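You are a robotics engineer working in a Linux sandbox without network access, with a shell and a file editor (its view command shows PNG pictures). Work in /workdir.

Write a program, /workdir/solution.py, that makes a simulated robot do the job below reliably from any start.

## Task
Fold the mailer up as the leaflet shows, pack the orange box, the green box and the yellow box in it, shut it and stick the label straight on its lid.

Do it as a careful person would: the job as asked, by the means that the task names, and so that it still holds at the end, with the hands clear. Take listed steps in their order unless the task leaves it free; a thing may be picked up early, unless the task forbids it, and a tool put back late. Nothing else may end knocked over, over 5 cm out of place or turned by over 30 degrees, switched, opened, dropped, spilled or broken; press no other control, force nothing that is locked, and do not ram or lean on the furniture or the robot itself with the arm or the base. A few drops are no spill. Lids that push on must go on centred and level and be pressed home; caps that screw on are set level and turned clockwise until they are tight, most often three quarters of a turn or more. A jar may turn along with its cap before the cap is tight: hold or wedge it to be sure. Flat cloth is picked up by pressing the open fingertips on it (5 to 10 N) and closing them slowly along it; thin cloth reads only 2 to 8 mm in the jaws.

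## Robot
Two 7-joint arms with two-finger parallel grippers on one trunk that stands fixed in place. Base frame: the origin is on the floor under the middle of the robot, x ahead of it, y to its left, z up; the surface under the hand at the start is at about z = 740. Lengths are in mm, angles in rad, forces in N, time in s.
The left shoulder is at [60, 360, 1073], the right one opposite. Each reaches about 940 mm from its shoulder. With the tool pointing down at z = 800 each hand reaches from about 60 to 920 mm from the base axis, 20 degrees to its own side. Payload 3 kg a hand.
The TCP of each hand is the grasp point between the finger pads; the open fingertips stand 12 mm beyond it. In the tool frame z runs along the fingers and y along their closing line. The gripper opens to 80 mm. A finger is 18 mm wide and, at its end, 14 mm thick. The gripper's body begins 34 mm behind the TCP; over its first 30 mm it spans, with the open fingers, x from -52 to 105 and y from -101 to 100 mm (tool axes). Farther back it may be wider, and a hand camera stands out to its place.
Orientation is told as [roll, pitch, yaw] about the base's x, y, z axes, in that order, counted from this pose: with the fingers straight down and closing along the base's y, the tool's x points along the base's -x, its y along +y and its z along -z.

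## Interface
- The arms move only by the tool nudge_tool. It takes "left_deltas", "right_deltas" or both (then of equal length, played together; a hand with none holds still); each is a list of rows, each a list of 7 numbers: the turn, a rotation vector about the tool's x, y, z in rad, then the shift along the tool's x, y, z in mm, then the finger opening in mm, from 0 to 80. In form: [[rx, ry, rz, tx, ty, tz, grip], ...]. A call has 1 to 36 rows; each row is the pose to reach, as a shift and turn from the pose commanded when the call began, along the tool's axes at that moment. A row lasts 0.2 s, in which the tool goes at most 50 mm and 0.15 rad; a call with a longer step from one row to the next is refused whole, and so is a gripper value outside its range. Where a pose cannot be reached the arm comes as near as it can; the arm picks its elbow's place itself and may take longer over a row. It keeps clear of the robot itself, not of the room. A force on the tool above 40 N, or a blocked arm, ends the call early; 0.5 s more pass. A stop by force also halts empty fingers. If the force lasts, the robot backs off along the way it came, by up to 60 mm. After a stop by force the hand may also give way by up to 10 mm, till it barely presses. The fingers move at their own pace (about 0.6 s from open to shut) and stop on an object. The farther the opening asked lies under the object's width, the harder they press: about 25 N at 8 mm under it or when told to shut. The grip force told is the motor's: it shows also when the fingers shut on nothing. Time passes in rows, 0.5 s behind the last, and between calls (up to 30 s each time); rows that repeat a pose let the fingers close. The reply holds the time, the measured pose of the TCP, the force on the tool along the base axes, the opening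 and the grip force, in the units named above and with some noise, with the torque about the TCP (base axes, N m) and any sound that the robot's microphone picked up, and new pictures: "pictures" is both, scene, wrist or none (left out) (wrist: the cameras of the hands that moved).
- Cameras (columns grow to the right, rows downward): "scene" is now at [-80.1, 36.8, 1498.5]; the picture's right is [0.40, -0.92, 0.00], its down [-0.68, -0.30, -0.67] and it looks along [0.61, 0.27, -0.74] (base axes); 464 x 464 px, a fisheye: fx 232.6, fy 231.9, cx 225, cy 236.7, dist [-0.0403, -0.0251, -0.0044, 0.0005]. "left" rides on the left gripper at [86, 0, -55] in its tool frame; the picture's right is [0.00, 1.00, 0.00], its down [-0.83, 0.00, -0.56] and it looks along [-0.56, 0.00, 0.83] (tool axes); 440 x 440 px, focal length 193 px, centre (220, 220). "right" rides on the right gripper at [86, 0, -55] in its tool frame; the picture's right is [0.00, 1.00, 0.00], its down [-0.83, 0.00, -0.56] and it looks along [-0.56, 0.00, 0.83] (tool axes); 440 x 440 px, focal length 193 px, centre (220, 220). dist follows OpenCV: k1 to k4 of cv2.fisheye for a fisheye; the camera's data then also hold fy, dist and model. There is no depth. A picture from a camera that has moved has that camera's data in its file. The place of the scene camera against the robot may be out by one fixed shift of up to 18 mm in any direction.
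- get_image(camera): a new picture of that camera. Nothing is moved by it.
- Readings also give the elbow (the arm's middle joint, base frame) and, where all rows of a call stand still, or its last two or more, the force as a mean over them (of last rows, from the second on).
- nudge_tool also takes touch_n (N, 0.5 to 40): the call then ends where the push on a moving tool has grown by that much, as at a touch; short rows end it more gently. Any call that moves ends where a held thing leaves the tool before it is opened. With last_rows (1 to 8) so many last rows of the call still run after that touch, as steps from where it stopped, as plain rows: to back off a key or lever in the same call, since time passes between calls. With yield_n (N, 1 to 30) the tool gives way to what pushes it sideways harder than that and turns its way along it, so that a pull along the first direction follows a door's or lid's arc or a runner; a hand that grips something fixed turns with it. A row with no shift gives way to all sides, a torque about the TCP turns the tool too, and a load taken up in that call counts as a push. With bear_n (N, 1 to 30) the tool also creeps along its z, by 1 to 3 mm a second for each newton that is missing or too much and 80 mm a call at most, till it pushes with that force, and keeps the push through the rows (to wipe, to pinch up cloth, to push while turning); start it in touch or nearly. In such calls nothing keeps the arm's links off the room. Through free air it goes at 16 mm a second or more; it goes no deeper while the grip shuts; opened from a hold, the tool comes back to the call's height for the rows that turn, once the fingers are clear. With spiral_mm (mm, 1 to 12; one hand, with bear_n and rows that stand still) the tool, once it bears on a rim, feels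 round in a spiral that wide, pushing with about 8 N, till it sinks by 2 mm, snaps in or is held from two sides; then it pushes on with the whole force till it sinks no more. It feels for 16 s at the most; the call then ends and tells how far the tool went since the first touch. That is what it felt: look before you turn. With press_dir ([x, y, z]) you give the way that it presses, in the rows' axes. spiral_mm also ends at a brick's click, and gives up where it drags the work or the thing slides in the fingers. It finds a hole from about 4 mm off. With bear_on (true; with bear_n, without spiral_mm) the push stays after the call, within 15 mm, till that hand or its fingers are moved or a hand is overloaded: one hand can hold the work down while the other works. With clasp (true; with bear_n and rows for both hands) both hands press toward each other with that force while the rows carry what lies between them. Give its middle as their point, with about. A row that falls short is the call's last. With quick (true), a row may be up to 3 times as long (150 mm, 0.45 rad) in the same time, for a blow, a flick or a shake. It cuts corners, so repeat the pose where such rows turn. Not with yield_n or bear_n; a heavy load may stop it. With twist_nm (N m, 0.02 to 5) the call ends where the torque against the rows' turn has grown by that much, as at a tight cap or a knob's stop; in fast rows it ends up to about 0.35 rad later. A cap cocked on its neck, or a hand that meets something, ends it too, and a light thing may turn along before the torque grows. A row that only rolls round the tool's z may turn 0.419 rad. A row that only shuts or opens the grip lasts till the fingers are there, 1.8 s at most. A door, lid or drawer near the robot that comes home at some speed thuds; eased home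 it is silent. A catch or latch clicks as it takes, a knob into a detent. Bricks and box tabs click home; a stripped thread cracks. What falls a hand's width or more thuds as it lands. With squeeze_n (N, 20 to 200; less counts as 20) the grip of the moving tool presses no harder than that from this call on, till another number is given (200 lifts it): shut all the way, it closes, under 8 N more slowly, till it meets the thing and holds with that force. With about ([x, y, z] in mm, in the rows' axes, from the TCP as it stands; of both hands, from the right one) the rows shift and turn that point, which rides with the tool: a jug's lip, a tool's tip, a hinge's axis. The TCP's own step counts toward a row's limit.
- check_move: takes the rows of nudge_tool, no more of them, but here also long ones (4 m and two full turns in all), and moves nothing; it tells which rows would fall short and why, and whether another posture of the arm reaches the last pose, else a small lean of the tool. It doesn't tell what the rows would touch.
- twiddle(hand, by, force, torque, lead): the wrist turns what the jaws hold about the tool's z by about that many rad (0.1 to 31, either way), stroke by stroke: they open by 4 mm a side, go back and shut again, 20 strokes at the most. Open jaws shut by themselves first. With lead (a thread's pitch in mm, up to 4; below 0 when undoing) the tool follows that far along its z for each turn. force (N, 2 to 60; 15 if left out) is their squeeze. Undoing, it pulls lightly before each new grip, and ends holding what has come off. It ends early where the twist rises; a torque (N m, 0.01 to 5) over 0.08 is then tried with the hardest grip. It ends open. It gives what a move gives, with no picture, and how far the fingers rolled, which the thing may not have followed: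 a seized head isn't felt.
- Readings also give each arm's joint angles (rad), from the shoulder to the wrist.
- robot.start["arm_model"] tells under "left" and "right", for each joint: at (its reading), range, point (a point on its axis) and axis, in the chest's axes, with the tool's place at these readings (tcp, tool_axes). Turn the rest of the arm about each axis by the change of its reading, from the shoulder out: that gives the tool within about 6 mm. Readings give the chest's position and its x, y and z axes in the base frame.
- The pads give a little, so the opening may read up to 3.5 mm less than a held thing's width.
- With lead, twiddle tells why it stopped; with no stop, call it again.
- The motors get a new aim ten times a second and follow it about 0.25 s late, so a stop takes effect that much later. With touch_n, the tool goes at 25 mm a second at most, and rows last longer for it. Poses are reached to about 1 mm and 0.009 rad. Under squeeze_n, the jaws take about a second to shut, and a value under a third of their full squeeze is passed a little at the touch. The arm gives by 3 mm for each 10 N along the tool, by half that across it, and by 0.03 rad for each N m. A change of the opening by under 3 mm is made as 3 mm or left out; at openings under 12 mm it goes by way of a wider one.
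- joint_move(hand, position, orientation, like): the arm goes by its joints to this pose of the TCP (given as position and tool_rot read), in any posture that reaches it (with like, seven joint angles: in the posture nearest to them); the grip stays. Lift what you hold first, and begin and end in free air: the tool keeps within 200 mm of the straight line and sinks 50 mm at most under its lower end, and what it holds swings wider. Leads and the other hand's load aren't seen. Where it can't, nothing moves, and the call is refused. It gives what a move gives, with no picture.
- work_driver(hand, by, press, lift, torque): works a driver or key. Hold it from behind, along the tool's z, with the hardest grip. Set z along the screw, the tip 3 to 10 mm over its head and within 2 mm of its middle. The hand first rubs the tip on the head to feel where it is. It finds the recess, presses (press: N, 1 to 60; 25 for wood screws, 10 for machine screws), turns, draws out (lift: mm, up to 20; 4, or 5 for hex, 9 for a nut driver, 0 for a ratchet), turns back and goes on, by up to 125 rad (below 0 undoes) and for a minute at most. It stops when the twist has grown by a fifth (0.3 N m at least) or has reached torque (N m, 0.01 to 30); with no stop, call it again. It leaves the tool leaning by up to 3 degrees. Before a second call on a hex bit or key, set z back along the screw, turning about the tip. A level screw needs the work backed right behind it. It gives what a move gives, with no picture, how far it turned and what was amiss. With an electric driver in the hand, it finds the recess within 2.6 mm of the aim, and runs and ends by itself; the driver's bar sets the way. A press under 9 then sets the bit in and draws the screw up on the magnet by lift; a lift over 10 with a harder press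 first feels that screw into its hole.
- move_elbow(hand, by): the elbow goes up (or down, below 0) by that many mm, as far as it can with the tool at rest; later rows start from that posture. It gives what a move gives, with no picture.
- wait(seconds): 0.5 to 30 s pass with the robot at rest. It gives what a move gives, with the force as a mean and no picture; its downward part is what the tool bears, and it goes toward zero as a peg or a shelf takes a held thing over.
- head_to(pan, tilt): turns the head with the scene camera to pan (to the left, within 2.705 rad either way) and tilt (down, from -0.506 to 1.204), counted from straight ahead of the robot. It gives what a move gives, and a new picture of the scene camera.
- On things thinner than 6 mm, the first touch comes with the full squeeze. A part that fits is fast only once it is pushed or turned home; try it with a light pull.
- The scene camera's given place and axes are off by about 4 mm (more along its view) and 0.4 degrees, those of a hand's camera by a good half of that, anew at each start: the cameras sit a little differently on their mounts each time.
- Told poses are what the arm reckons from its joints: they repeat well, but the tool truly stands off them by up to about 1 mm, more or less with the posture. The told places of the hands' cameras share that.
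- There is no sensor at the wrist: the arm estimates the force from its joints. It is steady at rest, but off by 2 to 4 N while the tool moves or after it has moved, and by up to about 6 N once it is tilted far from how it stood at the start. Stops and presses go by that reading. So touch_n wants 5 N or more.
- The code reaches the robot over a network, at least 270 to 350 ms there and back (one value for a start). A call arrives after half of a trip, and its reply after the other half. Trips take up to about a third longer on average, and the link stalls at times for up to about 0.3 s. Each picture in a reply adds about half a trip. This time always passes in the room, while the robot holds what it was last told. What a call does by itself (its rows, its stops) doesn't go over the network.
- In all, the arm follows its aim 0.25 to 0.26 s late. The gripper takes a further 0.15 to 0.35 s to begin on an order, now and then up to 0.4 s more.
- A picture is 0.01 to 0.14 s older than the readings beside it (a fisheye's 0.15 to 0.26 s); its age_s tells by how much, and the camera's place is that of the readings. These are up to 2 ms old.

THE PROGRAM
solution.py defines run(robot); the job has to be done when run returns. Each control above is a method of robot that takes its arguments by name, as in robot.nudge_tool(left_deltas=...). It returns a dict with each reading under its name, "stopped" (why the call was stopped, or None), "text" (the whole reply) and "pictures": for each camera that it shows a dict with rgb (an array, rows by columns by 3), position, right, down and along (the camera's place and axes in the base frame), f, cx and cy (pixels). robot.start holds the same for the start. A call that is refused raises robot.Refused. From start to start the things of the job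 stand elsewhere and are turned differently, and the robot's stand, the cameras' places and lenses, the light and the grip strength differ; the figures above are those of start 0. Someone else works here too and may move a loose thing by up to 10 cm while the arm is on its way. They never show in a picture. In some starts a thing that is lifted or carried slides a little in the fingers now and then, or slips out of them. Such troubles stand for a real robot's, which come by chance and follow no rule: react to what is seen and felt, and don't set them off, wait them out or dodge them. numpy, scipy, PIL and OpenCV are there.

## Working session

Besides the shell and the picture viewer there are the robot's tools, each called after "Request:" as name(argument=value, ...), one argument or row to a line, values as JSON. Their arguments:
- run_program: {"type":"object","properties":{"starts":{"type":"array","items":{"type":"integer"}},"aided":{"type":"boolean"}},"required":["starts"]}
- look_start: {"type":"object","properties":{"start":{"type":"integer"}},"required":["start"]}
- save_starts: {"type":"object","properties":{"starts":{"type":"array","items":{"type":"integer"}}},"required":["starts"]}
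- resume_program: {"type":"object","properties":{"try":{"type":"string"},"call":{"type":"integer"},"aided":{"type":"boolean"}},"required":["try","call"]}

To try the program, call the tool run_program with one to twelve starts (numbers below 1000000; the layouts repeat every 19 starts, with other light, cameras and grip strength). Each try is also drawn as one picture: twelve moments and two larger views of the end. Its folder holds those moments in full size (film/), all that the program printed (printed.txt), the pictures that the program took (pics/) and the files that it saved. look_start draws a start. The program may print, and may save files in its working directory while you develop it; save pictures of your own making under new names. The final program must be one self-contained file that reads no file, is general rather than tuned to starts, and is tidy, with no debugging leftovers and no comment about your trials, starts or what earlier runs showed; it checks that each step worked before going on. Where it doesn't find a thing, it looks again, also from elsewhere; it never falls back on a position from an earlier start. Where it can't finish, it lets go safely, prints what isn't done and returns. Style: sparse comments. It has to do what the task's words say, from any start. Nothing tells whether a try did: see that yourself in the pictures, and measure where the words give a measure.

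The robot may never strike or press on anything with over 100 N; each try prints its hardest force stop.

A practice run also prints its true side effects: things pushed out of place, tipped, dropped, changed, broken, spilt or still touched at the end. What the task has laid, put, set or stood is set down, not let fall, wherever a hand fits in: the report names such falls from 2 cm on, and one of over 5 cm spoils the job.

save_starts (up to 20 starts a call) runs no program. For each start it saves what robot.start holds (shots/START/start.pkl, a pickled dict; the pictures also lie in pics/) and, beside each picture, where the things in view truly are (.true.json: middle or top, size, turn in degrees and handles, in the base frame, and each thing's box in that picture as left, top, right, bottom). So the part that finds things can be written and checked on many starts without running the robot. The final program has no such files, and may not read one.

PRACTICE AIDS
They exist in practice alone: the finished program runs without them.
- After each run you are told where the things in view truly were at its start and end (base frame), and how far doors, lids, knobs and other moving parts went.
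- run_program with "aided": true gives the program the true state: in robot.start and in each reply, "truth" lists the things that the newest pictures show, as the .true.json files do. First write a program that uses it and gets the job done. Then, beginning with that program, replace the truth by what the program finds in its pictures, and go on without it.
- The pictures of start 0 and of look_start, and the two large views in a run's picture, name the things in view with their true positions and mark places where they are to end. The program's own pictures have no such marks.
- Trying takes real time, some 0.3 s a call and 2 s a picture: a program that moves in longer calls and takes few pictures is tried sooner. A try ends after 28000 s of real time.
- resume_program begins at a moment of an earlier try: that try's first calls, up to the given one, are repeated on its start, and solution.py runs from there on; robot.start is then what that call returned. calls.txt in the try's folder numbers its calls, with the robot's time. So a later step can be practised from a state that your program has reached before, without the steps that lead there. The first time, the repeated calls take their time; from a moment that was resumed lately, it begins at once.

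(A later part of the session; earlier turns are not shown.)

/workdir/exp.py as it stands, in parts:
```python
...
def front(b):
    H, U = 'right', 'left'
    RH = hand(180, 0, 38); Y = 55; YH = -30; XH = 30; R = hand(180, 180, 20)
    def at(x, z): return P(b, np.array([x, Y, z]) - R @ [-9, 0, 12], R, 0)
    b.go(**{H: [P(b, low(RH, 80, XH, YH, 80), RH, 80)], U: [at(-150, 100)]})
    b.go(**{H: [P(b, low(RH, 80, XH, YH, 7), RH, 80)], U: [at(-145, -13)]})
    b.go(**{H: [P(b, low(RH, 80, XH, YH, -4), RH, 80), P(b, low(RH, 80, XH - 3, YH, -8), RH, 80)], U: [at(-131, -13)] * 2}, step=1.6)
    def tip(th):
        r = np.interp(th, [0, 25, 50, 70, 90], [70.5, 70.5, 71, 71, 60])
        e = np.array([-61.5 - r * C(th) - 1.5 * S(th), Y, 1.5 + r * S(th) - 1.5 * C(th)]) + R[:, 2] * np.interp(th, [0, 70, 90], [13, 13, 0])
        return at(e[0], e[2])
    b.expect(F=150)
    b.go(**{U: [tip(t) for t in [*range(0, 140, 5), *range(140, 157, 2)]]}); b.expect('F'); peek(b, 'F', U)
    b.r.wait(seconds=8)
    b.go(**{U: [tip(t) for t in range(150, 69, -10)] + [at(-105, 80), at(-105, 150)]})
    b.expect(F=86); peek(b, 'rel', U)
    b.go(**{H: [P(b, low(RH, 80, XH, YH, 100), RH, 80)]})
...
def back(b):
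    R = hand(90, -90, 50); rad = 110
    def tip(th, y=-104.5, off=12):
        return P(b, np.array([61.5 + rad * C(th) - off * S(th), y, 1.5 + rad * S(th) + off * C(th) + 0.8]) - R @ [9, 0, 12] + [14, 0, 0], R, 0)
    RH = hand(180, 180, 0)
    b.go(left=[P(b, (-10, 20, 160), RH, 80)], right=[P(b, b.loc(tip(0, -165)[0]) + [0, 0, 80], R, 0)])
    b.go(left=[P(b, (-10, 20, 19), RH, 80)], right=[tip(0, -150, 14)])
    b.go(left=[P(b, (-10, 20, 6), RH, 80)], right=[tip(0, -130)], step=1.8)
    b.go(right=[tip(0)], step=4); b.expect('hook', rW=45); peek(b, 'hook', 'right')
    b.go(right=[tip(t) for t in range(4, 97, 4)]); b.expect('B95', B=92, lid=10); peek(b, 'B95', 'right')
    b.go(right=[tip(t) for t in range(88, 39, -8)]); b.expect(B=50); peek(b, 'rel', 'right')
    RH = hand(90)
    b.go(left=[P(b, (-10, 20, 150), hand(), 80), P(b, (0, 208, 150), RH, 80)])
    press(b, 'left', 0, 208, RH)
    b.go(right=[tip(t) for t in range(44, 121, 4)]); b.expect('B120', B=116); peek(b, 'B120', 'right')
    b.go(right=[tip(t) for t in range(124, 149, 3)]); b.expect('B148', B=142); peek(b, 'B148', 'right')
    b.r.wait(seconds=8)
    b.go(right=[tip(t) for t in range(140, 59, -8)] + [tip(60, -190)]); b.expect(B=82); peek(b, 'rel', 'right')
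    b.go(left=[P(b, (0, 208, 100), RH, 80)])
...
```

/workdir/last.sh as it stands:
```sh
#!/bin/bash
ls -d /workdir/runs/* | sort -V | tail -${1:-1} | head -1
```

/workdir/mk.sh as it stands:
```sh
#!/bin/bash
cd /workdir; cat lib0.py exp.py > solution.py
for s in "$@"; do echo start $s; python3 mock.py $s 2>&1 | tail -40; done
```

View /workdir/v/film.png

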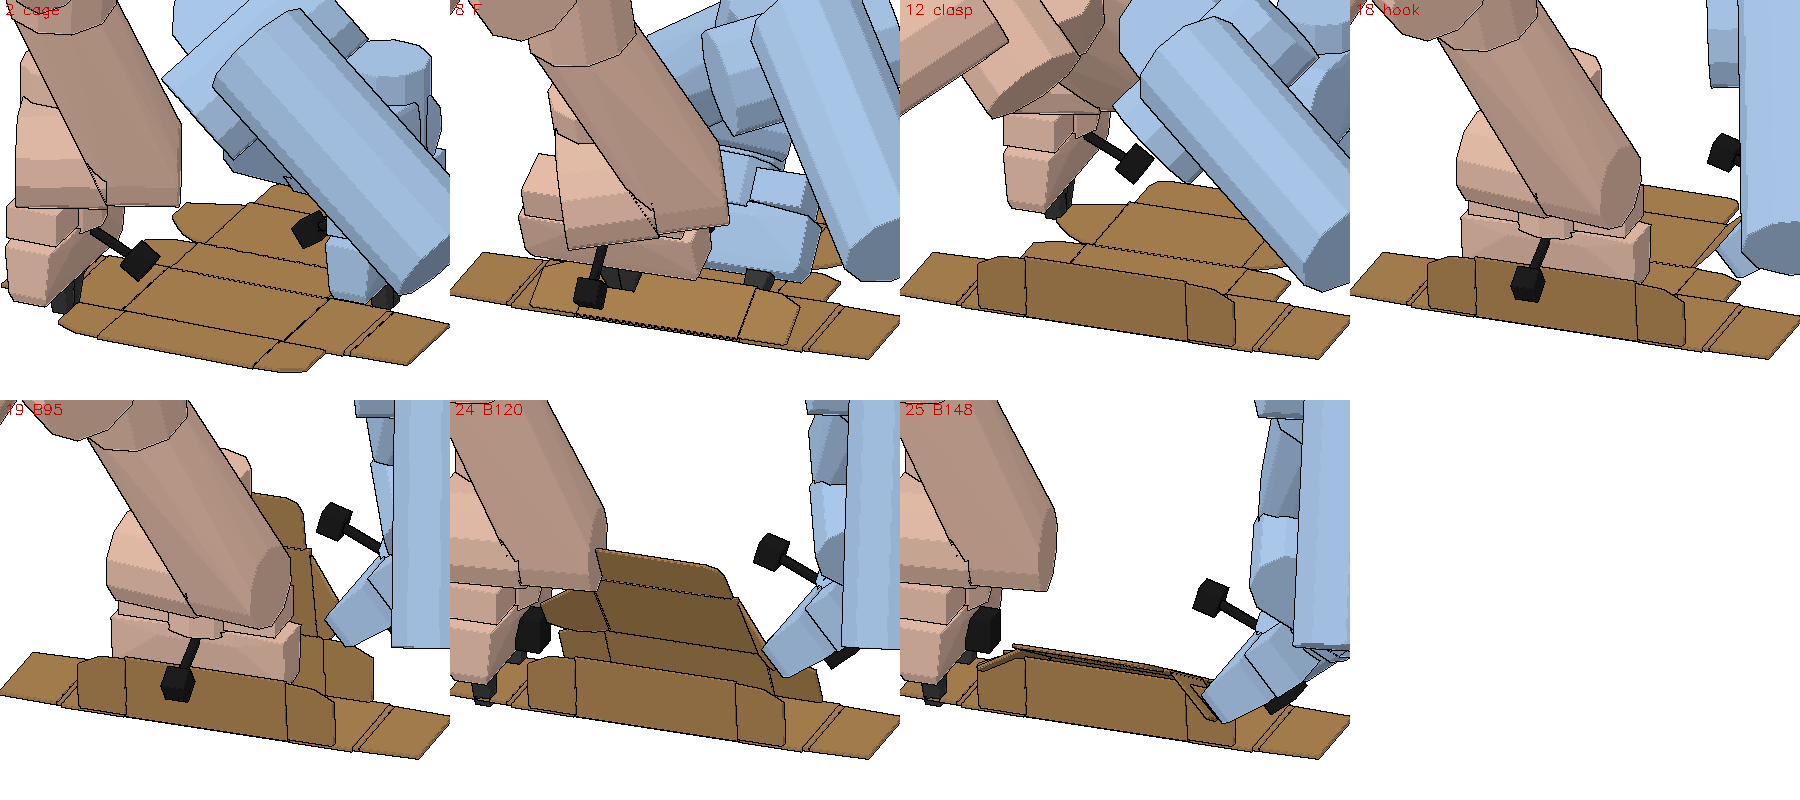

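```bash
cd /workdir && sed -i 's/RH = hand(180, 0, 38); Y = 55; YH = -30; XH = 30/RH = hand(180, 0, 40); Y = 60; YH = -45; XH = 33/; s/    RH = hand(90)$/    RH = hand(90, 90, 15)/' exp.py && ./mk.sh 0
```

```text
start 0
5  lcam/table:5.1 IK left err0 margin0.09 j6
6  rfing+/base:-11.0 rfing-/base:-11.0 rfing-/rO:-4.8 rblock/B:3.6 lcam/table:5.1 rblock/table:6.6 IK left err0 margin0.10 j6
7  lfing+/F:-4.2 lfing-/F:-4.2 lbody/rcam:5.5 lcam/table:5.9 lbody/rstalk:21.0 IK left err0 margin0.15 j6
8  lfing+/F:-6.3 lfing-/F:-6.3 lbody/rcam:5.1 lbody/rstalk:20.6
9  lbody/rcam:6.6 lbody/rstalk:22.1
11  lfore2/rfore2:12.5
12  lfore2/rfore2:6.8
13  lfore2/rfore2:7.0
16  rblock/table:4.8
17  lfing+/base:-9.0 lfing-/base:-9.0 rblock/table:2.8 lstalk/F:4.5
18  rfing+/rW:-15.4 rfing-/rW:-15.3 rblock/table:2.8
19  rfing+/rW:-9.8 rfing-/rW:-9.1
20  rbody/rW:0.6
23  lfing+/lI:-10.0 lfing-/lI:-10.0
24  rfing+/rW:-17.2 rfing-/rW:-10.6 rbody/rW:0.6
25  rfing-/rW:-12.0 rfing+/rW:-7.7 rcam/rW:-0.1 rbody/rW:0.6 rcam/lid:5.7
```

Request:
run_program(
  starts=[0],
  aided=true,
)

```text
start 0: the program ran to its end; ended at 124 s after 41 calls; force stops 0; side effects: none; picture: runs/018_start0/film.png
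truly, at the start (base frame, mm): mailer middle [523.0, 65.0, 741.0], turned -95.0 degrees; orange box middle [584.0, -273.0, 756.0], turned -84.0 degrees; mailer inside top [527.0, 64.0, 743.0], turned -95.0 degrees; green box middle [668.0, -269.0, 756.0], turned -91.0 degrees; yellow box middle [752.0, -264.0, 756.0], turned -85.0 degrees; label middle [661.0, 444.0, 815.0], turned -91.0 degrees; mailer left back ear middle [629.0, 179.0, 741.0], turned to 0.0 degrees (shut 90.0, open 0.0); mailer left outer wall middle [534.0, 199.0, 741.0], turned to 0.0 degrees (shut 90.0, open 0.0); mailer left wall top middle [537.0, 239.0, 741.0], turned to 0.0 degrees (shut 90.0, open 0.0); mailer left inner wall middle [540.0, 278.0, 741.0], turned to 0.0 degrees (shut 90.0, open 0.0); mailer left lid wing middle [726.0, 163.0, 741.0], turned to 0.0 degrees (shut 90.0, open 0.0); mailer right inner wall middle [506.0, -149.0, 741.0], turned to 0.0 degrees (shut 90.0, open 0.0); mailer back wall middle [621.0, 57.0, 741.0], turned to -0.0 degrees (shut 90.0, open 0.0); service kit board middle [669.0, -268.0, 744.0], turned -87.0 degrees; mailer left front ear middle [437.0, 195.0, 741.0], turned to -0.0 degrees (shut 90.0, open 0.0); mailer right wall top middle [509.0, -110.0, 741.0], turned to 0.0 degrees (shut 90.0, open 0.0)
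truly, at the end (base frame, mm): mailer middle [496.0, 80.0, 742.0], turned -88.0 degrees; orange box middle [584.0, -273.0, 756.0], turned -84.0 degrees; mailer inside top [500.0, 81.0, 743.0], turned -88.0 degrees; green box middle [668.0, -269.0, 756.0], turned -91.0 degrees; yellow box middle [752.0, -264.0, 756.0], turned -85.0 degrees; label middle [661.0, 444.0, 815.0], turned -91.0 degrees; mailer left inner wall middle [490.0, 294.0, 742.0], turned to 0.8 degrees (shut 90.0, open 0.0); mailer right inner wall middle [503.0, -134.0, 742.0], turned to 0.0 degrees (shut 90.0, open 0.0); mailer left wall top middle [491.0, 255.0, 742.0], turned to -0.9 degrees (shut 90.0, open 0.0); mailer left front ear middle [419.0, 198.0, 777.0], turned to -26.1 degrees (shut 90.0, open 0.0); mailer right wall top middle [502.0, -94.0, 742.0], turned to 0.1 degrees (shut 90.0, open 0.0); mailer left lid wing middle [662.0, 197.0, 820.0], turned to 28.8 degrees (shut 90.0, open 0.0); mailer left outer wall middle [492.0, 215.0, 742.0], turned to 0.1 degrees (shut 90.0, open 0.0); mailer left back ear middle [584.0, 206.0, 759.0], turned to 0.0 degrees (shut 90.0, open 0.0); label feeder middle [687.0, 444.0, 777.0], turned -91.0 degrees; mailer right front ear middle [427.0, -42.0, 777.0], turned to -26.1 degrees (shut 90.0, open 0.0)
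truly, parts that move: mailer left back ear turns from 90 (shut) to 0 (open) degrees: 0 at the start, 0 to 0 on the way, 0 at the end; mailer left outer wall turns from 90 (shut) to 0 (open) degrees: 0 at the start, 0 to 0.2 on the way, 0.1 at the end; mailer left wall top turns from 90 (shut) to 0 (open) degrees: 0 at the start, -1 to 0 on the way, -0.9 at the end; mailer left inner wall turns from 90 (shut) to 0 (open) degrees: 0 at the start, 0 to 1.1 on the way, 0.8 at the end; mailer left lid wing turns from 90 (shut) to 0 (open) degrees: 0 at the start, 0 to 61 on the way, 28.8 at the end; mailer right inner wall turns from 90 (shut) to 0 (open) degrees: 0 at the start, 0 to 0 on the way, 0 at the end; mailer back wall turns from 90 (shut) to 0 (open) degrees: -0 at the start, -0 to 86 on the way, 36.1 at the end; mailer left front ear turns from 90 (shut) to 0 (open) degrees: -0 at the start, -49.6 to 0.2 on the way, -26.1 at the end
```

```bash
cd /workdir && cat $(./last.sh)/log.txt | cut -c1-260
```

```text
t=4.1 l [-84.7 168.3  19.8] e[ 0.3  0.3 -0.2] F[-0.1 -0.7  0.8] w0 r [  84.9 -168.1   19.4] e[-0.1 -0.1 -0.6] F[-0.6  0.2 -0.8] w0  
t=6.5 l [-77.4 161.1  11.9] e[-0.1  0.8 -0.6] F[-1.1  3.   0.6] w0 r [  77.6 -160.8   12.6] e[ 0.3 -0.5  0.1] F[ 0.8 -1.5 -0.4] w0  
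t=9.5 l [-81.6 165.4 112.2] e[0.4 0.4 0.2] F[ 2.  -1.9 -0.3] w0 r [  82.2 -165.1  112.6] e[ 0.2 -0.1  0.6] F[-0.6 -0.2 -0.4] w0  
frame [500.1  65.4 740. ] 0.4
     {'M': ([500.0, 65.0, 742.0], -90.0, 0)}
t=14.0 l [-162.7   59.8  108.5] e[-0.1 -0.2  0.3] F[ 2.7 -0.2 -0.6] w0 r [ 33.9 -44.3  95.8] e[0.  0.7 0.8] F[-1.   1.6 -0.7] w80  
t=17.2 l [-156.5   59.6   -4.2] e[ 1.1 -0.4  0.6] F[0.9 0.4 0.6] w0 r [ 34.3 -44.2  22.8] e[0.4 0.8 0.8] F[-0.5  1.  -0.9] w80  
t=20.7 l [-143.4   59.9   -4.9] e[ 0.2 -0.1 -0.1] F[-0.2  2.4 -1.7] w0 r [ 34.2 -44.2  18. ] e[ 3.3  0.8 11. ] F[-3.7 -3.3 24.8] w80  
t=28.8 l [-22.9  59.4  42. ] e[-2.1 -0.6  4.7] F[-7.2  2.1 14.3] w0 r [ 34.9 -43.8  18.1] e[ 4.   1.2 11.1] F[-1.8 -1.6 23.1] w80  
t=29.9 l [-21.5  59.4  39.4] e[-1.6 -0.6  3.9] F[-4.5  1.4 12.3] w0 r [ 35.  -43.8  18.1] e[ 4.1  1.2 11.1] F[-2.  -1.7 23.7] w80  
    F {'M': ([501.0, 66.0, 741.0], -90.0, 0), 'left front ear': -44.4, 'front wall': 151.4, 'right front ear': -44.4}
t=44.0 l [-117.6   59.7  158.2] e[-0.  -0.3  0. ] F[ 2.5  0.3 -2.1] w0 r [ 35.1 -43.7  18.1] e[ 4.2  1.3 11.1] F[-1.7 -1.5 24. ] w80  
    rel {'M': ([501.0, 66.0, 741.0], -90.0, 0), 'front wall': 90.7, 'right front ear': -26.2, 'left front ear': -26.2}
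t=46.2 l [-116.3   60.2  158.1] e[ 1.3  0.2 -0.1] F[ 2.8  0.4 -2.3] w0 r [ 33.7 -44.9 115.4] e[-0.2  0.1  0.4] F[-1.1  1.9 -0.8] w80  
t=51.6 l [205.3 166.9  20.9] e[ 0.3 -0.1  0.9] F[ 1.6 -0.9 -0.3] w0 r [ 204.7 -167.2   20.1] e[-0.3 -0.2  0.1] F[-0.7  1.   0.1] w0  
t=54.5 l [205.  159.8  12.5] e[0.  4.8 0.5] F[2.3 9.8 0. ] w0 r [ 205.9 -159.7   12.8] e[ 0.9 -4.7  0.8] F[ -3.6 -10.2   3.7] w0  
t=59.7 l [205.9 131.1  64.9] e[0.9 2.4 2.3] F[4.  4.8 3. ] w0 r [ 206.8 -131.    65.9] e[ 1.8 -2.2  3.3] F[ 1.3 -5.1  5. ] w0  
    clasp {'M': ([502.0, 67.0, 742.0], -90.0, 0), 'left lid wing': 61.0, 'right lid wing': 60.7}
t=63.9 l [205.  171.  137.7] e[-0.  -0.   0.1] F[ 2.1 -1.5  1.3] w0 r [ 204.7 -171.2  138. ] e[-0.3 -0.3  0.4] F[-1.1  0.1 -0.1] w0  
t=67.5 l [ -9.6  20.  159.4] e[ 0.4 -0.  -0.6] F[ 2.2 -0.  -0.7] w80 r [ 185.3 -180.5   94.5] e[-0.2 -0.5 -0.6] F[2.7 0.8 0.4] w0  
t=69.3 l [-9.8 19.7 18.2] e[ 0.2 -0.3 -0.8] F[ 0.5 -0.5  1. ] w80 r [ 185.6 -164.8   17.2] e[0.1 0.2 0.1] F[ 3.7  1.3 -0.8] w0  
t=72.7 l [-9.8 19.8 14.4] e[ 0.2 -0.2  8.4] F[-5.7  4.1 24.8] w80 r [ 185.6 -145.    15.3] e[ 0.1 -0.   0.2] F[ 3.   1.5 -1.2] w0  
t=75.1 l [-9.6 19.8 14.4] e[ 0.4 -0.2  8.4] F[-5.1  3.5 23.9] w80 r [ 185.  -119.6   15.6] e[-0.5 -0.1  0.5] F[4.  0.8 0.7] w0  
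    hook {'M': ([502.0, 67.0, 741.0], -90.0, 0), 'right lid wing': 41.1, 'front wall': 90.4, 'left front ear': -26.2, 'right front ear': -26.2}
t=81.5 l [-9.3 19.6 14.4] e[ 0.7 -0.4  8.4] F[-4.7  3.5 24.3] w80 r [  52.1 -119.9  111.8] e[ 0.1 -0.4  0.5] F[5.  0.3 0.3] w0  
    B95 {'M': ([502.0, 67.0, 741.0], -90.0, 0), 'right lid wing': 59.1, 'front wall': 90.4, 'back wall': 86.0, 'left front ear': -26.2, 'lid': 4.3, 'right front ear': -26.2}
t=84.4 l [-9.3 19.6 14.4] e[ 0.7 -0.4  8.4] F[-5.2  3.8 25.4] w80 r [ 151.2 -120.5   83.2] e[-0.8 -1.   0.2] F[ 3.7 -1.2 -1.4] w0  
    rel {'M': ([502.0, 67.0, 741.0], -90.0, 0), 'right lid wing': 55.2, 'front wall': 90.4, 'back wall': 33.7, 'left front ear': -26.2, 'right front ear': -26.2}
t=89.4 l [ -0.4 208.2 149.6] e[-0.4  0.2 -0.4] F[2.2 1.  0. ] w80 r [ 151.7 -119.7   82.9] e[-0.3 -0.2 -0.1] F[ 4.5  0.4 -0.6] w0  
t=91.1 l [  0.5 202.5  20.1] e[ 0.5  0.1 -0.8] F[ 0.7 -1.  -1.1] w80 r [ 151.6 -119.8   82.9] e[-0.4 -0.3 -0.1] F[ 3.6  1.5 -0.4] w0  
t=93.8 l [  0.8 202.3  16.1] e[ 0.8 -0.1  9.2] F[-7.1 -1.2 28.3] w80 r [ 151.3 -119.9   83.2] e[-0.7 -0.4  0.2] F[ 4.   1.8 -0.4] w0  
t=99.0 l [  0.9 202.3  16.1] e[ 0.9 -0.1  9.2] F[-5.9 -1.9 27.6] w80 r [   9.6 -119.9   93. ] e[-0.5 -0.4  0.6] F[3.6 1.9 0. ] w0  
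    B120 {'M': ([496.0, 80.0, 742.0], -88.0, 0), 'left wall top': -0.9, 'left inner wall': 1.0, 'right front ear': -26.1, 'left front ear': -26.1, 'front wall': 90.3}
t=102.4 l [  1.  202.3  16.1] e[ 1.  -0.1  9.2] F[-6.1 -2.  28. ] w80 r [ -24.4 -119.6   51.7] e[-0.2 -0.1  0.5] F[ 3.2  2.3 -1.2] w0  
    B148 {'M': ([496.0, 80.0, 742.0], -88.0, 0), 'left wall top': -1.0, 'left inner wall': 1.0, 'right front ear': -26.1, 'left front ear': -26.1, 'front wall': 90.3}
t=116.5 l [  1.3 202.4  16.1] e[ 1.3 -0.   9.2] F[-5.5 -2.2 27.8] w80 r [ 120.7 -204.7  104.4] e[0.6 0.2 0. ] F[ 2.7  2.  -1. ] w0  
    rel {'M': ([497.0, 80.0, 742.0], -88.0, 0), 'left wall top': -1.0, 'left inner wall': 1.0, 'left front ear': -26.1, 'right lid wing': 31.0}
t=118.5 l [ -0.2 208.3  99.1] e[-0.2  0.3 -0.9] F[ 3.6 -1.7 -0.2] w80 r [ 121.1 -204.8  104.3] e[ 1.   0.2 -0.1] F[ 3.6  1.6 -0.7] w0  
t=123.0 l [  0.5 300.4 260.2] e[0.5 0.4 0.2] F[ 0.8  0.1 -1.2] w80 r [   0.5 -300.9  260.2] e[ 0.5 -0.9  0.2] F[-0.1  0.3 -0.5] w0  
frame [496.1  80.3 740. ] 1.9
     {'M': ([496.0, 80.0, 742.0], -88.0, 0), 'left inner wall': 0.8, 'left wall top': -0.9, 'left front ear': -26.1, 'left lid wing': 28.8, 'right front ear': -26.1}
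```

```bash
cd /workdir; ls; cat lib0.py
```

```text
exp.py
exp_a.py
kin.py
last.sh
lay.py
lib0.py
mk.sh
mock.py
mont.py
ovl.py
pics
runs
shots
solution.py
start0
summ.py
summ2.py
v
vis.py
import numpy as np, cv2, pickle
from scipy.spatial.transform import Rotation as Rot
np.set_printoptions(precision=1, suppress=True, linewidth=200)
R0 = np.diag([-1.0, 1.0, -1.0])
def rot(axis, deg):
    a = {'x': [1, 0, 0], 'y': [0, 1, 0], 'z': [0, 0, 1]}[axis] if isinstance(axis, str) else axis
    a = np.array(a, float)
    return Rot.from_rotvec(a / np.linalg.norm(a) * np.radians(deg)).as_matrix()
def L(*a):
    with open('log.txt', 'a') as f: print(*a, file=f)
class Bot:
    def __init__(s, robot):
        s.mock = getattr(robot, 'is_mock', False) is True; s.r = robot; s.last = robot.start; s.cmd = {}; s.grip = {}
        for h in ('left', 'right'):
            s.cmd[h] = s.pose(h); s.grip[h] = min(80.0, s.last[h + '_width'])
    def pose(s, h):
        return np.array(s.last[h + '_position'], float), Rot.from_euler('xyz', s.last[h + '_tool_rot']).as_matrix() @ R0
    def show(s):
        L(f"t={s.last['clock']:.1f}", *[f"{h[0]} {s.loc(s.pose(h)[0])} e{s.M.T @ (s.pose(h)[0] - s.cmd[h][0])} F{s.M.T @ np.array(s.last[h + '_ft_force'])} w{s.last[h + '_width']:.0f}" for h in ('left', 'right')], (s.last['stopped'] or '')[:70], [l[:200] for l in s.last['text'].split('\n') if not l.startswith(('clock','left_','right_','chest','head','left joints','right joints','stopped','truth'))] or '')
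    def expect(s, snap=None, **ang):
        if getattr(s.r, 'is_mock', False) is True:
            s.r.O, s.r.M = s.O, s.M; s.r.ang.update(ang)
            if snap: s.r.snap(snap)
    M = np.eye(3); O = np.zeros(3)
    def loc(s, p): return s.M.T @ (np.array(p) - s.O)
    def W(s, x, y, z): return s.O + s.M @ np.array([x, y, z], float)
    def go(s, step=40, turn=0.13, log=True, **kw):
        paths = {h: kw.pop(h) for h in ('left', 'right') if h in kw}
        n = len(next(iter(paths.values())))
        rows = {h: [] for h in paths}
        cur = {h: (*s.cmd[h], s.grip[h]) for h in paths}
        for i in range(n):
            tgt = {}
            k = 1
            for h in paths:
                w = paths[h][i]
                p = cur[h][0] if w[0] is None else np.array(w[0], float)
                R = cur[h][1] if w[1] is None else w[1]
                g = cur[h][2] if len(w) < 3 or w[2] is None else w[2]
                rv = Rot.from_matrix(cur[h][1].T @ R).as_rotvec()
                k = max(k, int(np.ceil(np.linalg.norm(p - cur[h][0]) / step)), int(np.ceil(np.linalg.norm(rv) / turn)))
                tgt[h] = (p, R, g, rv)
            for h in paths:
                p, R, g, rv = tgt[h]
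                for j in range(1, k + 1):
                    rows[h].append((cur[h][0] + (p - cur[h][0]) * j / k, cur[h][1] @ Rot.from_rotvec(rv * j / k).as_matrix(), g))
                cur[h] = (p, R, g)
        N = len(next(iter(rows.values())))
        pics = kw.pop('pictures', None)
        for a in range(0, N, 36):
            args = dict(kw)
            for h in paths:
                p0, Rc = s.cmd[h]
                args[h + '_deltas'] = [[*map(float, Rot.from_matrix(Rc.T @ R).as_rotvec()), *map(float, Rc.T @ (p - p0)), float(g)] for p, R, g in rows[h][a:a + 36]]
            if pics and a + 36 >= N: args['pictures'] = pics
            s.last = s.r.nudge_tool(**args)
            for h in paths:
                p, R, g = rows[h][a:a + 36][-1]
                s.cmd[h] = (p, R); s.grip[h] = g
                if s.last['stopped'] or 'out of reach' in s.last['text'] or 'bear_n' in kw or 'yield_n' in kw or np.linalg.norm(s.pose(h)[0] - p) > 16:
                    s.cmd[h] = s.pose(h)
            if log: s.show()
            if s.last['stopped'] and 'passed its limit' in s.last['stopped']: raise RuntimeError(s.last['stopped'])
            if s.last['stopped']: break
        return s.last
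Ct = np.array([[0,1,0],[-0.8277,0,-0.5612],[-0.5612,0,0.8277]]).T
def campose(c, look, right=None):
    look = np.array(look, float); look /= np.linalg.norm(look)
    if right is None:
        right = np.cross([0,0,1], look)
    right = np.array(right, float); right -= look*(right@look); right /= np.linalg.norm(right)
    down = np.cross(look, right)
    R = np.array([right, down, look]).T @ Ct.T
    return np.array(c) - R @ np.array([86,0,-55.]), R
def angles(r, tag=''):
    out = {}
    for t in r.get('truth') or []:
        if 'now' in t: out[t['name'][7:]] = t['now']
        elif t['name'] == 'mailer': out['M'] = (t['centre'], t['yaw'], t['tilt'])
    L('   ', tag, {k: v for k, v in out.items() if k == 'M' or abs(v) > 0.4})
    return out
def truth_frame(b):
    T = {t['name'][7:]: t for t in b.r.start['truth']}
    ref = {'left inner wall': (0, 214.2), 'right inner wall': (0, -214.2), 'left back ear': (96.5, 122.9), 'right back ear': (96.5, -122.9), 'left front ear': (-96.5, 122.9), 'right front ear': (-96.5, -122.9),
           'left outer wall': (0, 135), 'right outer wall': (0, -135), 'left wall top': (0, 174.9), 'right wall top': (0, -174.9), 'lid': (194.4, 0), 'back wall': (98, 0), 'front wall': (-98, 0), '': (0, 0), 'left lid wing': (194.5, 114.6), 'right lid wing': (194.5, -114.6)}
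    names = [t['name'] for t in b.r.start['truth']]
    K = [k for k in ref if ('mailer ' + k).strip() in names]
    A = np.array([complex(*ref[k]) for k in K]); B = np.array([complex(*[t for t in b.r.start['truth'] if t['name'] == ('mailer ' + k).strip()][0]['centre'][:2]) for k in K])
    z = np.sum((B - B.mean()) * np.conj(A - A.mean())); z /= abs(z); o = B.mean() - z * A.mean()
    b.M = rot('z', np.degrees(np.angle(z))); b.O = np.array([o.real, o.imag, 740.])
    return b.M

def hand(cam=180, lean=0, tilt=0):
    a = np.radians(lean)
    return rot([-np.sin(a), np.cos(a), 0], tilt) @ rot('z', cam - 180) @ R0
def corners(R, g=0):
    return np.array([[sx * 9, sy * (g / 2 + t), 12] for sx in (-1, 1) for sy in (-1, 1) for t in (0, 14)]) @ R.T
def S(d): return np.sin(np.radians(d))
def C(d): return np.cos(np.radians(d))
def P(b, p, R, g=None): return (b.W(*p), b.M @ R, g)
def low(R, g, x, y, z):
    c = corners(R, g); k = c[:, 2] < c[:, 2].min() + 0.5
    return np.array([x, y, z]) - c[k].mean(0)
def peek(b, tag='', cam='scene'):
    r = b.r.get_image(camera=cam); return angles(r, tag)
def retruth(b):
    r = b.r.get_image(camera='scene')
    if getattr(b.r, 'is_mock', False) is True: return
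    T = {t['name']: t for t in r['truth']}
    if 'mailer' not in T: L('no mailer in truth', list(T)); return
    m = T['mailer']; yaw = (m['yaw'] + 180) % 180 - 90
    K = {'mailer left outer wall': (0, 98.5), 'mailer right outer wall': (0, -98.5), 'mailer back wall': (61.5, 0), 'mailer front wall': (-61.5, 0)}
    A = [0j] + [complex(*v) for k, v in K.items() if k in T]; B = [complex(*m['centre'][:2])] + [complex(*T[k]['pivot'][:2]) for k in K if k in T]
    A, B = np.array(A), np.array(B)
    z = np.sum((B - B.mean()) * np.conj(A - A.mean())) + 1e4 * np.exp(1j * np.radians(yaw)); z /= abs(z); o = B.mean() - z * A.mean()
    b.M = rot('z', np.degrees(np.angle(z))); b.O = np.array([o.real, o.imag, 740.])
    L('frame', b.O, round(np.degrees(np.angle(z)), 1)); angles(r)
```

```bash
cd /workdir; cat exp.py; cat mk.sh; cat mock.py
```

```text
HN = {1: 'left', -1: 'right'}
def press(b, h, x, y, R, g=80, depth=10):
    b.go(**{h: [P(b, low(R, g, x, y, 7), R, g)]})
    b.go(**{h: [P(b, low(R, g, x, y, 3 - depth), R, g)]}, step=1.6)
def cage(b, x, y):
    s = 1 if np.arctan2(b.M[1, 0], b.M[0, 0]) > 0 else -1
    def at(gap, z): return {HN[k]: P(b, (k * s * (77 + gap), k * (160 + gap), z + 12), hand(-90 * k), 0) for k in (1, -1)}
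    def go(*poses, **kw): b.go(**{h: [p[h] for p in poses] for h in HN.values()}, **kw)
    go(at(8, 120), at(8, 8)); go(at(8, 0.5), at(0.3, 0.5), step=2.5); b.expect('cage')
    O0, a0 = b.O.copy(), np.degrees(np.arctan2(b.M[1, 0], b.M[0, 0])); O1 = np.array([x, y, 740.])
    n = int(max(np.linalg.norm(O1 - O0) / 8, abs(a0) / 2)) + 1; path = []
    for t in np.arange(1, n + 1) / n:
        b.O, b.M = O0 + t * (O1 - O0), rot('z', a0 * (1 - t)); path.append(at(0.3, 0.5))
    b.expect(); go(*path, at(0.3, 0.5), at(0.3, 0.5), at(3, 0.5), at(5, 10), at(5, 100))
def front(b):
    H, U = 'right', 'left'
    RH = hand(180, 0, 40); Y = 60; YH = -45; XH = 33; R = hand(180, 180, 20)
    def at(x, z): return P(b, np.array([x, Y, z]) - R @ [-9, 0, 12], R, 0)
    b.go(**{H: [P(b, low(RH, 80, XH, YH, 80), RH, 80)], U: [at(-150, 100)]})
    b.go(**{H: [P(b, low(RH, 80, XH, YH, 7), RH, 80)], U: [at(-145, -13)]})
    b.go(**{H: [P(b, low(RH, 80, XH, YH, -4), RH, 80), P(b, low(RH, 80, XH - 3, YH, -8), RH, 80)], U: [at(-131, -13)] * 2}, step=1.6)
    def tip(th):
        r = np.interp(th, [0, 25, 50, 70, 90], [70.5, 70.5, 71, 71, 60])
        e = np.array([-61.5 - r * C(th) - 1.5 * S(th), Y, 1.5 + r * S(th) - 1.5 * C(th)]) + R[:, 2] * np.interp(th, [0, 70, 90], [13, 13, 0])
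        return at(e[0], e[2])
    b.expect(F=150)
    b.go(**{U: [tip(t) for t in [*range(0, 140, 5), *range(140, 157, 2)]]}); b.expect('F'); peek(b, 'F', U)
    b.r.wait(seconds=8)
    b.go(**{U: [tip(t) for t in range(150, 69, -10)] + [at(-105, 80), at(-105, 150)]})
    b.expect(F=86); peek(b, 'rel', U)
    b.go(**{H: [P(b, low(RH, 80, XH, YH, 100), RH, 80)]})
def clasp(b, x, y0, ln, top, bite=4.0):
    def at(th, d, dz=0):
        R = lambda k: hand(-90 * k, 90 * k, np.interp(th, [8, 50], [0, 20]))
        return {HN[k]: P(b, np.array([x, k * (y0 + (ln - d) * C(th) + 1.5 * S(th)), 1.5 + (ln - d) * S(th) - 1.5 * C(th) + dz]) - R(k) @ [9, 0, 12], R(k), 0) for k in (1, -1)}
    def go(*poses, **kw): b.go(**{h: [p[h] for p in poses] for h in HN.values()}, **kw)
    go(at(0, -8, 130), at(0, -8, 8)); go(at(0, -8, 0), at(0, bite, 0), at(0, bite, 0), step=2.5); b.expect('clasp')
    go(*[at(t, np.interp(t, [30, 70], [bite, 2])) for t in range(3, top + 1, 3)]); peek(b, 'clasp', 'left')
    go(*[at(t, -4, -3) for t in range(top - 6, 15, -8)], at(20, -15, 0), at(20, -15, 100))
def back(b):
    R = hand(90, -90, 50); rad = 110
    def tip(th, y=-104.5, off=12):
        return P(b, np.array([61.5 + rad * C(th) - off * S(th), y, 1.5 + rad * S(th) + off * C(th) + 0.8]) - R @ [9, 0, 12] + [14, 0, 0], R, 0)
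    RH = hand(180, 180, 0)
    b.go(left=[P(b, (-10, 20, 160), RH, 80)], right=[P(b, b.loc(tip(0, -165)[0]) + [0, 0, 80], R, 0)])
    b.go(left=[P(b, (-10, 20, 19), RH, 80)], right=[tip(0, -150, 14)])
    b.go(left=[P(b, (-10, 20, 6), RH, 80)], right=[tip(0, -130)], step=1.8)
    b.go(right=[tip(0)], step=4); b.expect('hook', rW=45); peek(b, 'hook', 'right')
    b.go(right=[tip(t) for t in range(4, 97, 4)]); b.expect('B95', B=92, lid=10); peek(b, 'B95', 'right')
    b.go(right=[tip(t) for t in range(88, 39, -8)]); b.expect(B=50); peek(b, 'rel', 'right')
    RH = hand(90, 90, 15)
    b.go(left=[P(b, (-10, 20, 150), hand(), 80), P(b, (0, 208, 150), RH, 80)])
    press(b, 'left', 0, 208, RH)
    b.go(right=[tip(t) for t in range(44, 121, 4)]); b.expect('B120', B=116); peek(b, 'B120', 'right')
    b.go(right=[tip(t) for t in range(124, 149, 3)]); b.expect('B148', B=142); peek(b, 'B148', 'right')
    b.r.wait(seconds=8)
    b.go(right=[tip(t) for t in range(140, 59, -8)] + [tip(60, -190)]); b.expect(B=82); peek(b, 'rel', 'right')
    b.go(left=[P(b, (0, 208, 100), RH, 80)])
def park(b):
    b.go(left=[P(b, (0, 300, 260), hand())], right=[P(b, (0, -300, 260), hand())]); retruth(b)
def run(robot):
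    b = Bot(robot)
    truth_frame(b); b.expect()
    cage(b, 500, 65); retruth(b)
    front(b)
    clasp(b, 205, 87.5, 62.5, 63); b.expect(lW=27, rW=27)
    back(b)
    park(b)
#!/bin/bash
cd /workdir; cat lib0.py exp.py > solution.py
for s in "$@"; do echo start $s; python3 mock.py $s 2>&1 | tail -40; done
"""dry run of a program against the offline model"""
import sys, importlib.util
from kin import *
from PIL import Image
class Mock:
    class Refused(Exception): pass
    is_mock=True
    def __init__(s,start=0,every=2):
        s.start=pickle.load(open(f'/workdir/shots/{start}/start.pkl','rb')); s.q={};s.P={};s.w={}
        for h in ARM:
            s.q[h]=np.array(s.start[h+'_joint angles']); s.w[h]=80
            s.P[h]=(np.array(s.start[h+'_position']),Rot.from_euler('xyz',s.start[h+'_tool_rot']).as_matrix()@R0)
        import json
        s.start['truth']=list({t['name']:t for c in ('scene','left','right') for t in json.load(open(f'/workdir/shots/{start}/pics/000_{c}.true.json'))['things']}.values())
        s.n=0; s.t=0; s.ang={}; s.O=None; s.M=np.eye(3); s.frames=[]; s.every=every; s.tag=''; s.extra=[]; s.check=True
    def reply(s):
        r={'stopped':None,'text':'','clock':s.t,'pictures':{},'truth':[]}
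        for h in ARM:
            r[h+'_position']=list(s.P[h][0]); r[h+'_tool_rot']=list(Rot.from_matrix(s.P[h][1]@R0.T).as_euler('xyz')); r[h+'_width']=s.w[h]; r[h+'_ft_force']=[0,0,0]; r[h+'_joint angles']=list(s.q[h]); r[h+'_grip_force']=0
        return r
    def parts(s):
        A={h:arm_parts(h,*s.P[h],s.w[h],s.q[h]) for h in ARM}
        return A,(mailer_parts(s.ang,s.O,s.M) if s.O is not None else [])+s.extra
    def nudge_tool(s,left_deltas=None,right_deltas=None,**kw):
        D={h:d for h,d in (('left',left_deltas),('right',right_deltas)) if d is not None}; base=dict(s.P); s.n+=1
        N=len(next(iter(D.values()))); worst={}; ik={h:(0,9,0) for h in D}
        for i in range(N):
            moved=False
            for h,d in D.items():
                p,R=base[h]; new=(p+R@np.array(d[i][3:6]),R@Rot.from_rotvec(d[i][:3]).as_matrix())
                moved|=np.abs(new[0]-s.P[h][0]).max()>0.01 or np.abs(new[1]-s.P[h][1]).max()>1e-4 or s.w[h]!=d[i][6]
                s.P[h]=new; s.w[h]=d[i][6]
                s.q[h],e,m=ARM[h].ik(*new,s.q[h],it=16); ik[h]=(max(ik[h][0],e),min(ik[h][1],m.min()),m.argmin()+1 if m.min()<ik[h][1] else ik[h][2])
            s.t+=0.2
            if not s.check or not moved or (i%s.every and i<N-1): continue
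            A,Mp=s.parts(); F=[]
            for h in D:
                F+=[(d,h[0]+a,b) for d,a,b in near(A[h],Mp,6) if not a.startswith('fing') or d<-4]
                F+=[(round(c.V[:,2].min()-740,1),h[0]+c.name,'table') for c in A[h] if c.V[:,2].min()<748 and not c.name.startswith('fing')]
            F+=[(d,'l'+a,'r'+b) for d,a,b in near(A['left'],A['right'],25)]
            for d,a,b in F: worst[a,b]=min(worst.get((a,b),99),float(d))
        msg=[f'{a}/{b}:{d}' for (a,b),d in sorted(worst.items(),key=lambda t:t[1])][:7]+[f'IK {h} err{e:.0f} margin{m:.2f} j{j}' for h,(e,m,j) in ik.items() if e>1 or m<0.15]
        if msg: print(s.n,s.tag,*msg)
        return s.reply()
    def snap(s,text=''):
        A,Mp=s.parts(); s.frames.append((A['left']+A['right']+Mp,f'{s.n} {text or s.tag}',s.O))
    def film(s,f='v/a.png',views=((200,25),),scale=0.9,size=(450,400),cols=4):
        ims=[render(P,O+[0,0,130],az,el,scale,size,t) for P,t,O in s.frames for az,el in views]
        if not ims: return
        while len(ims)%cols: ims.append(ims[0]*0+255)
        Image.fromarray(np.vstack([np.hstack(ims[i:i+cols]) for i in range(0,len(ims),cols)])).save(f)
    def wait(s,**k): return s.reply()
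    get_image=head_to=wait
if __name__=='__main__':
    sp=importlib.util.spec_from_file_location('sol','solution.py'); m=importlib.util.module_from_spec(sp); sp.loader.exec_module(m)
    m.L=lambda *a:None
    r=Mock(int(sys.argv[1]) if len(sys.argv)>1 else 0); m.run(r); r.film('v/film.png')
```

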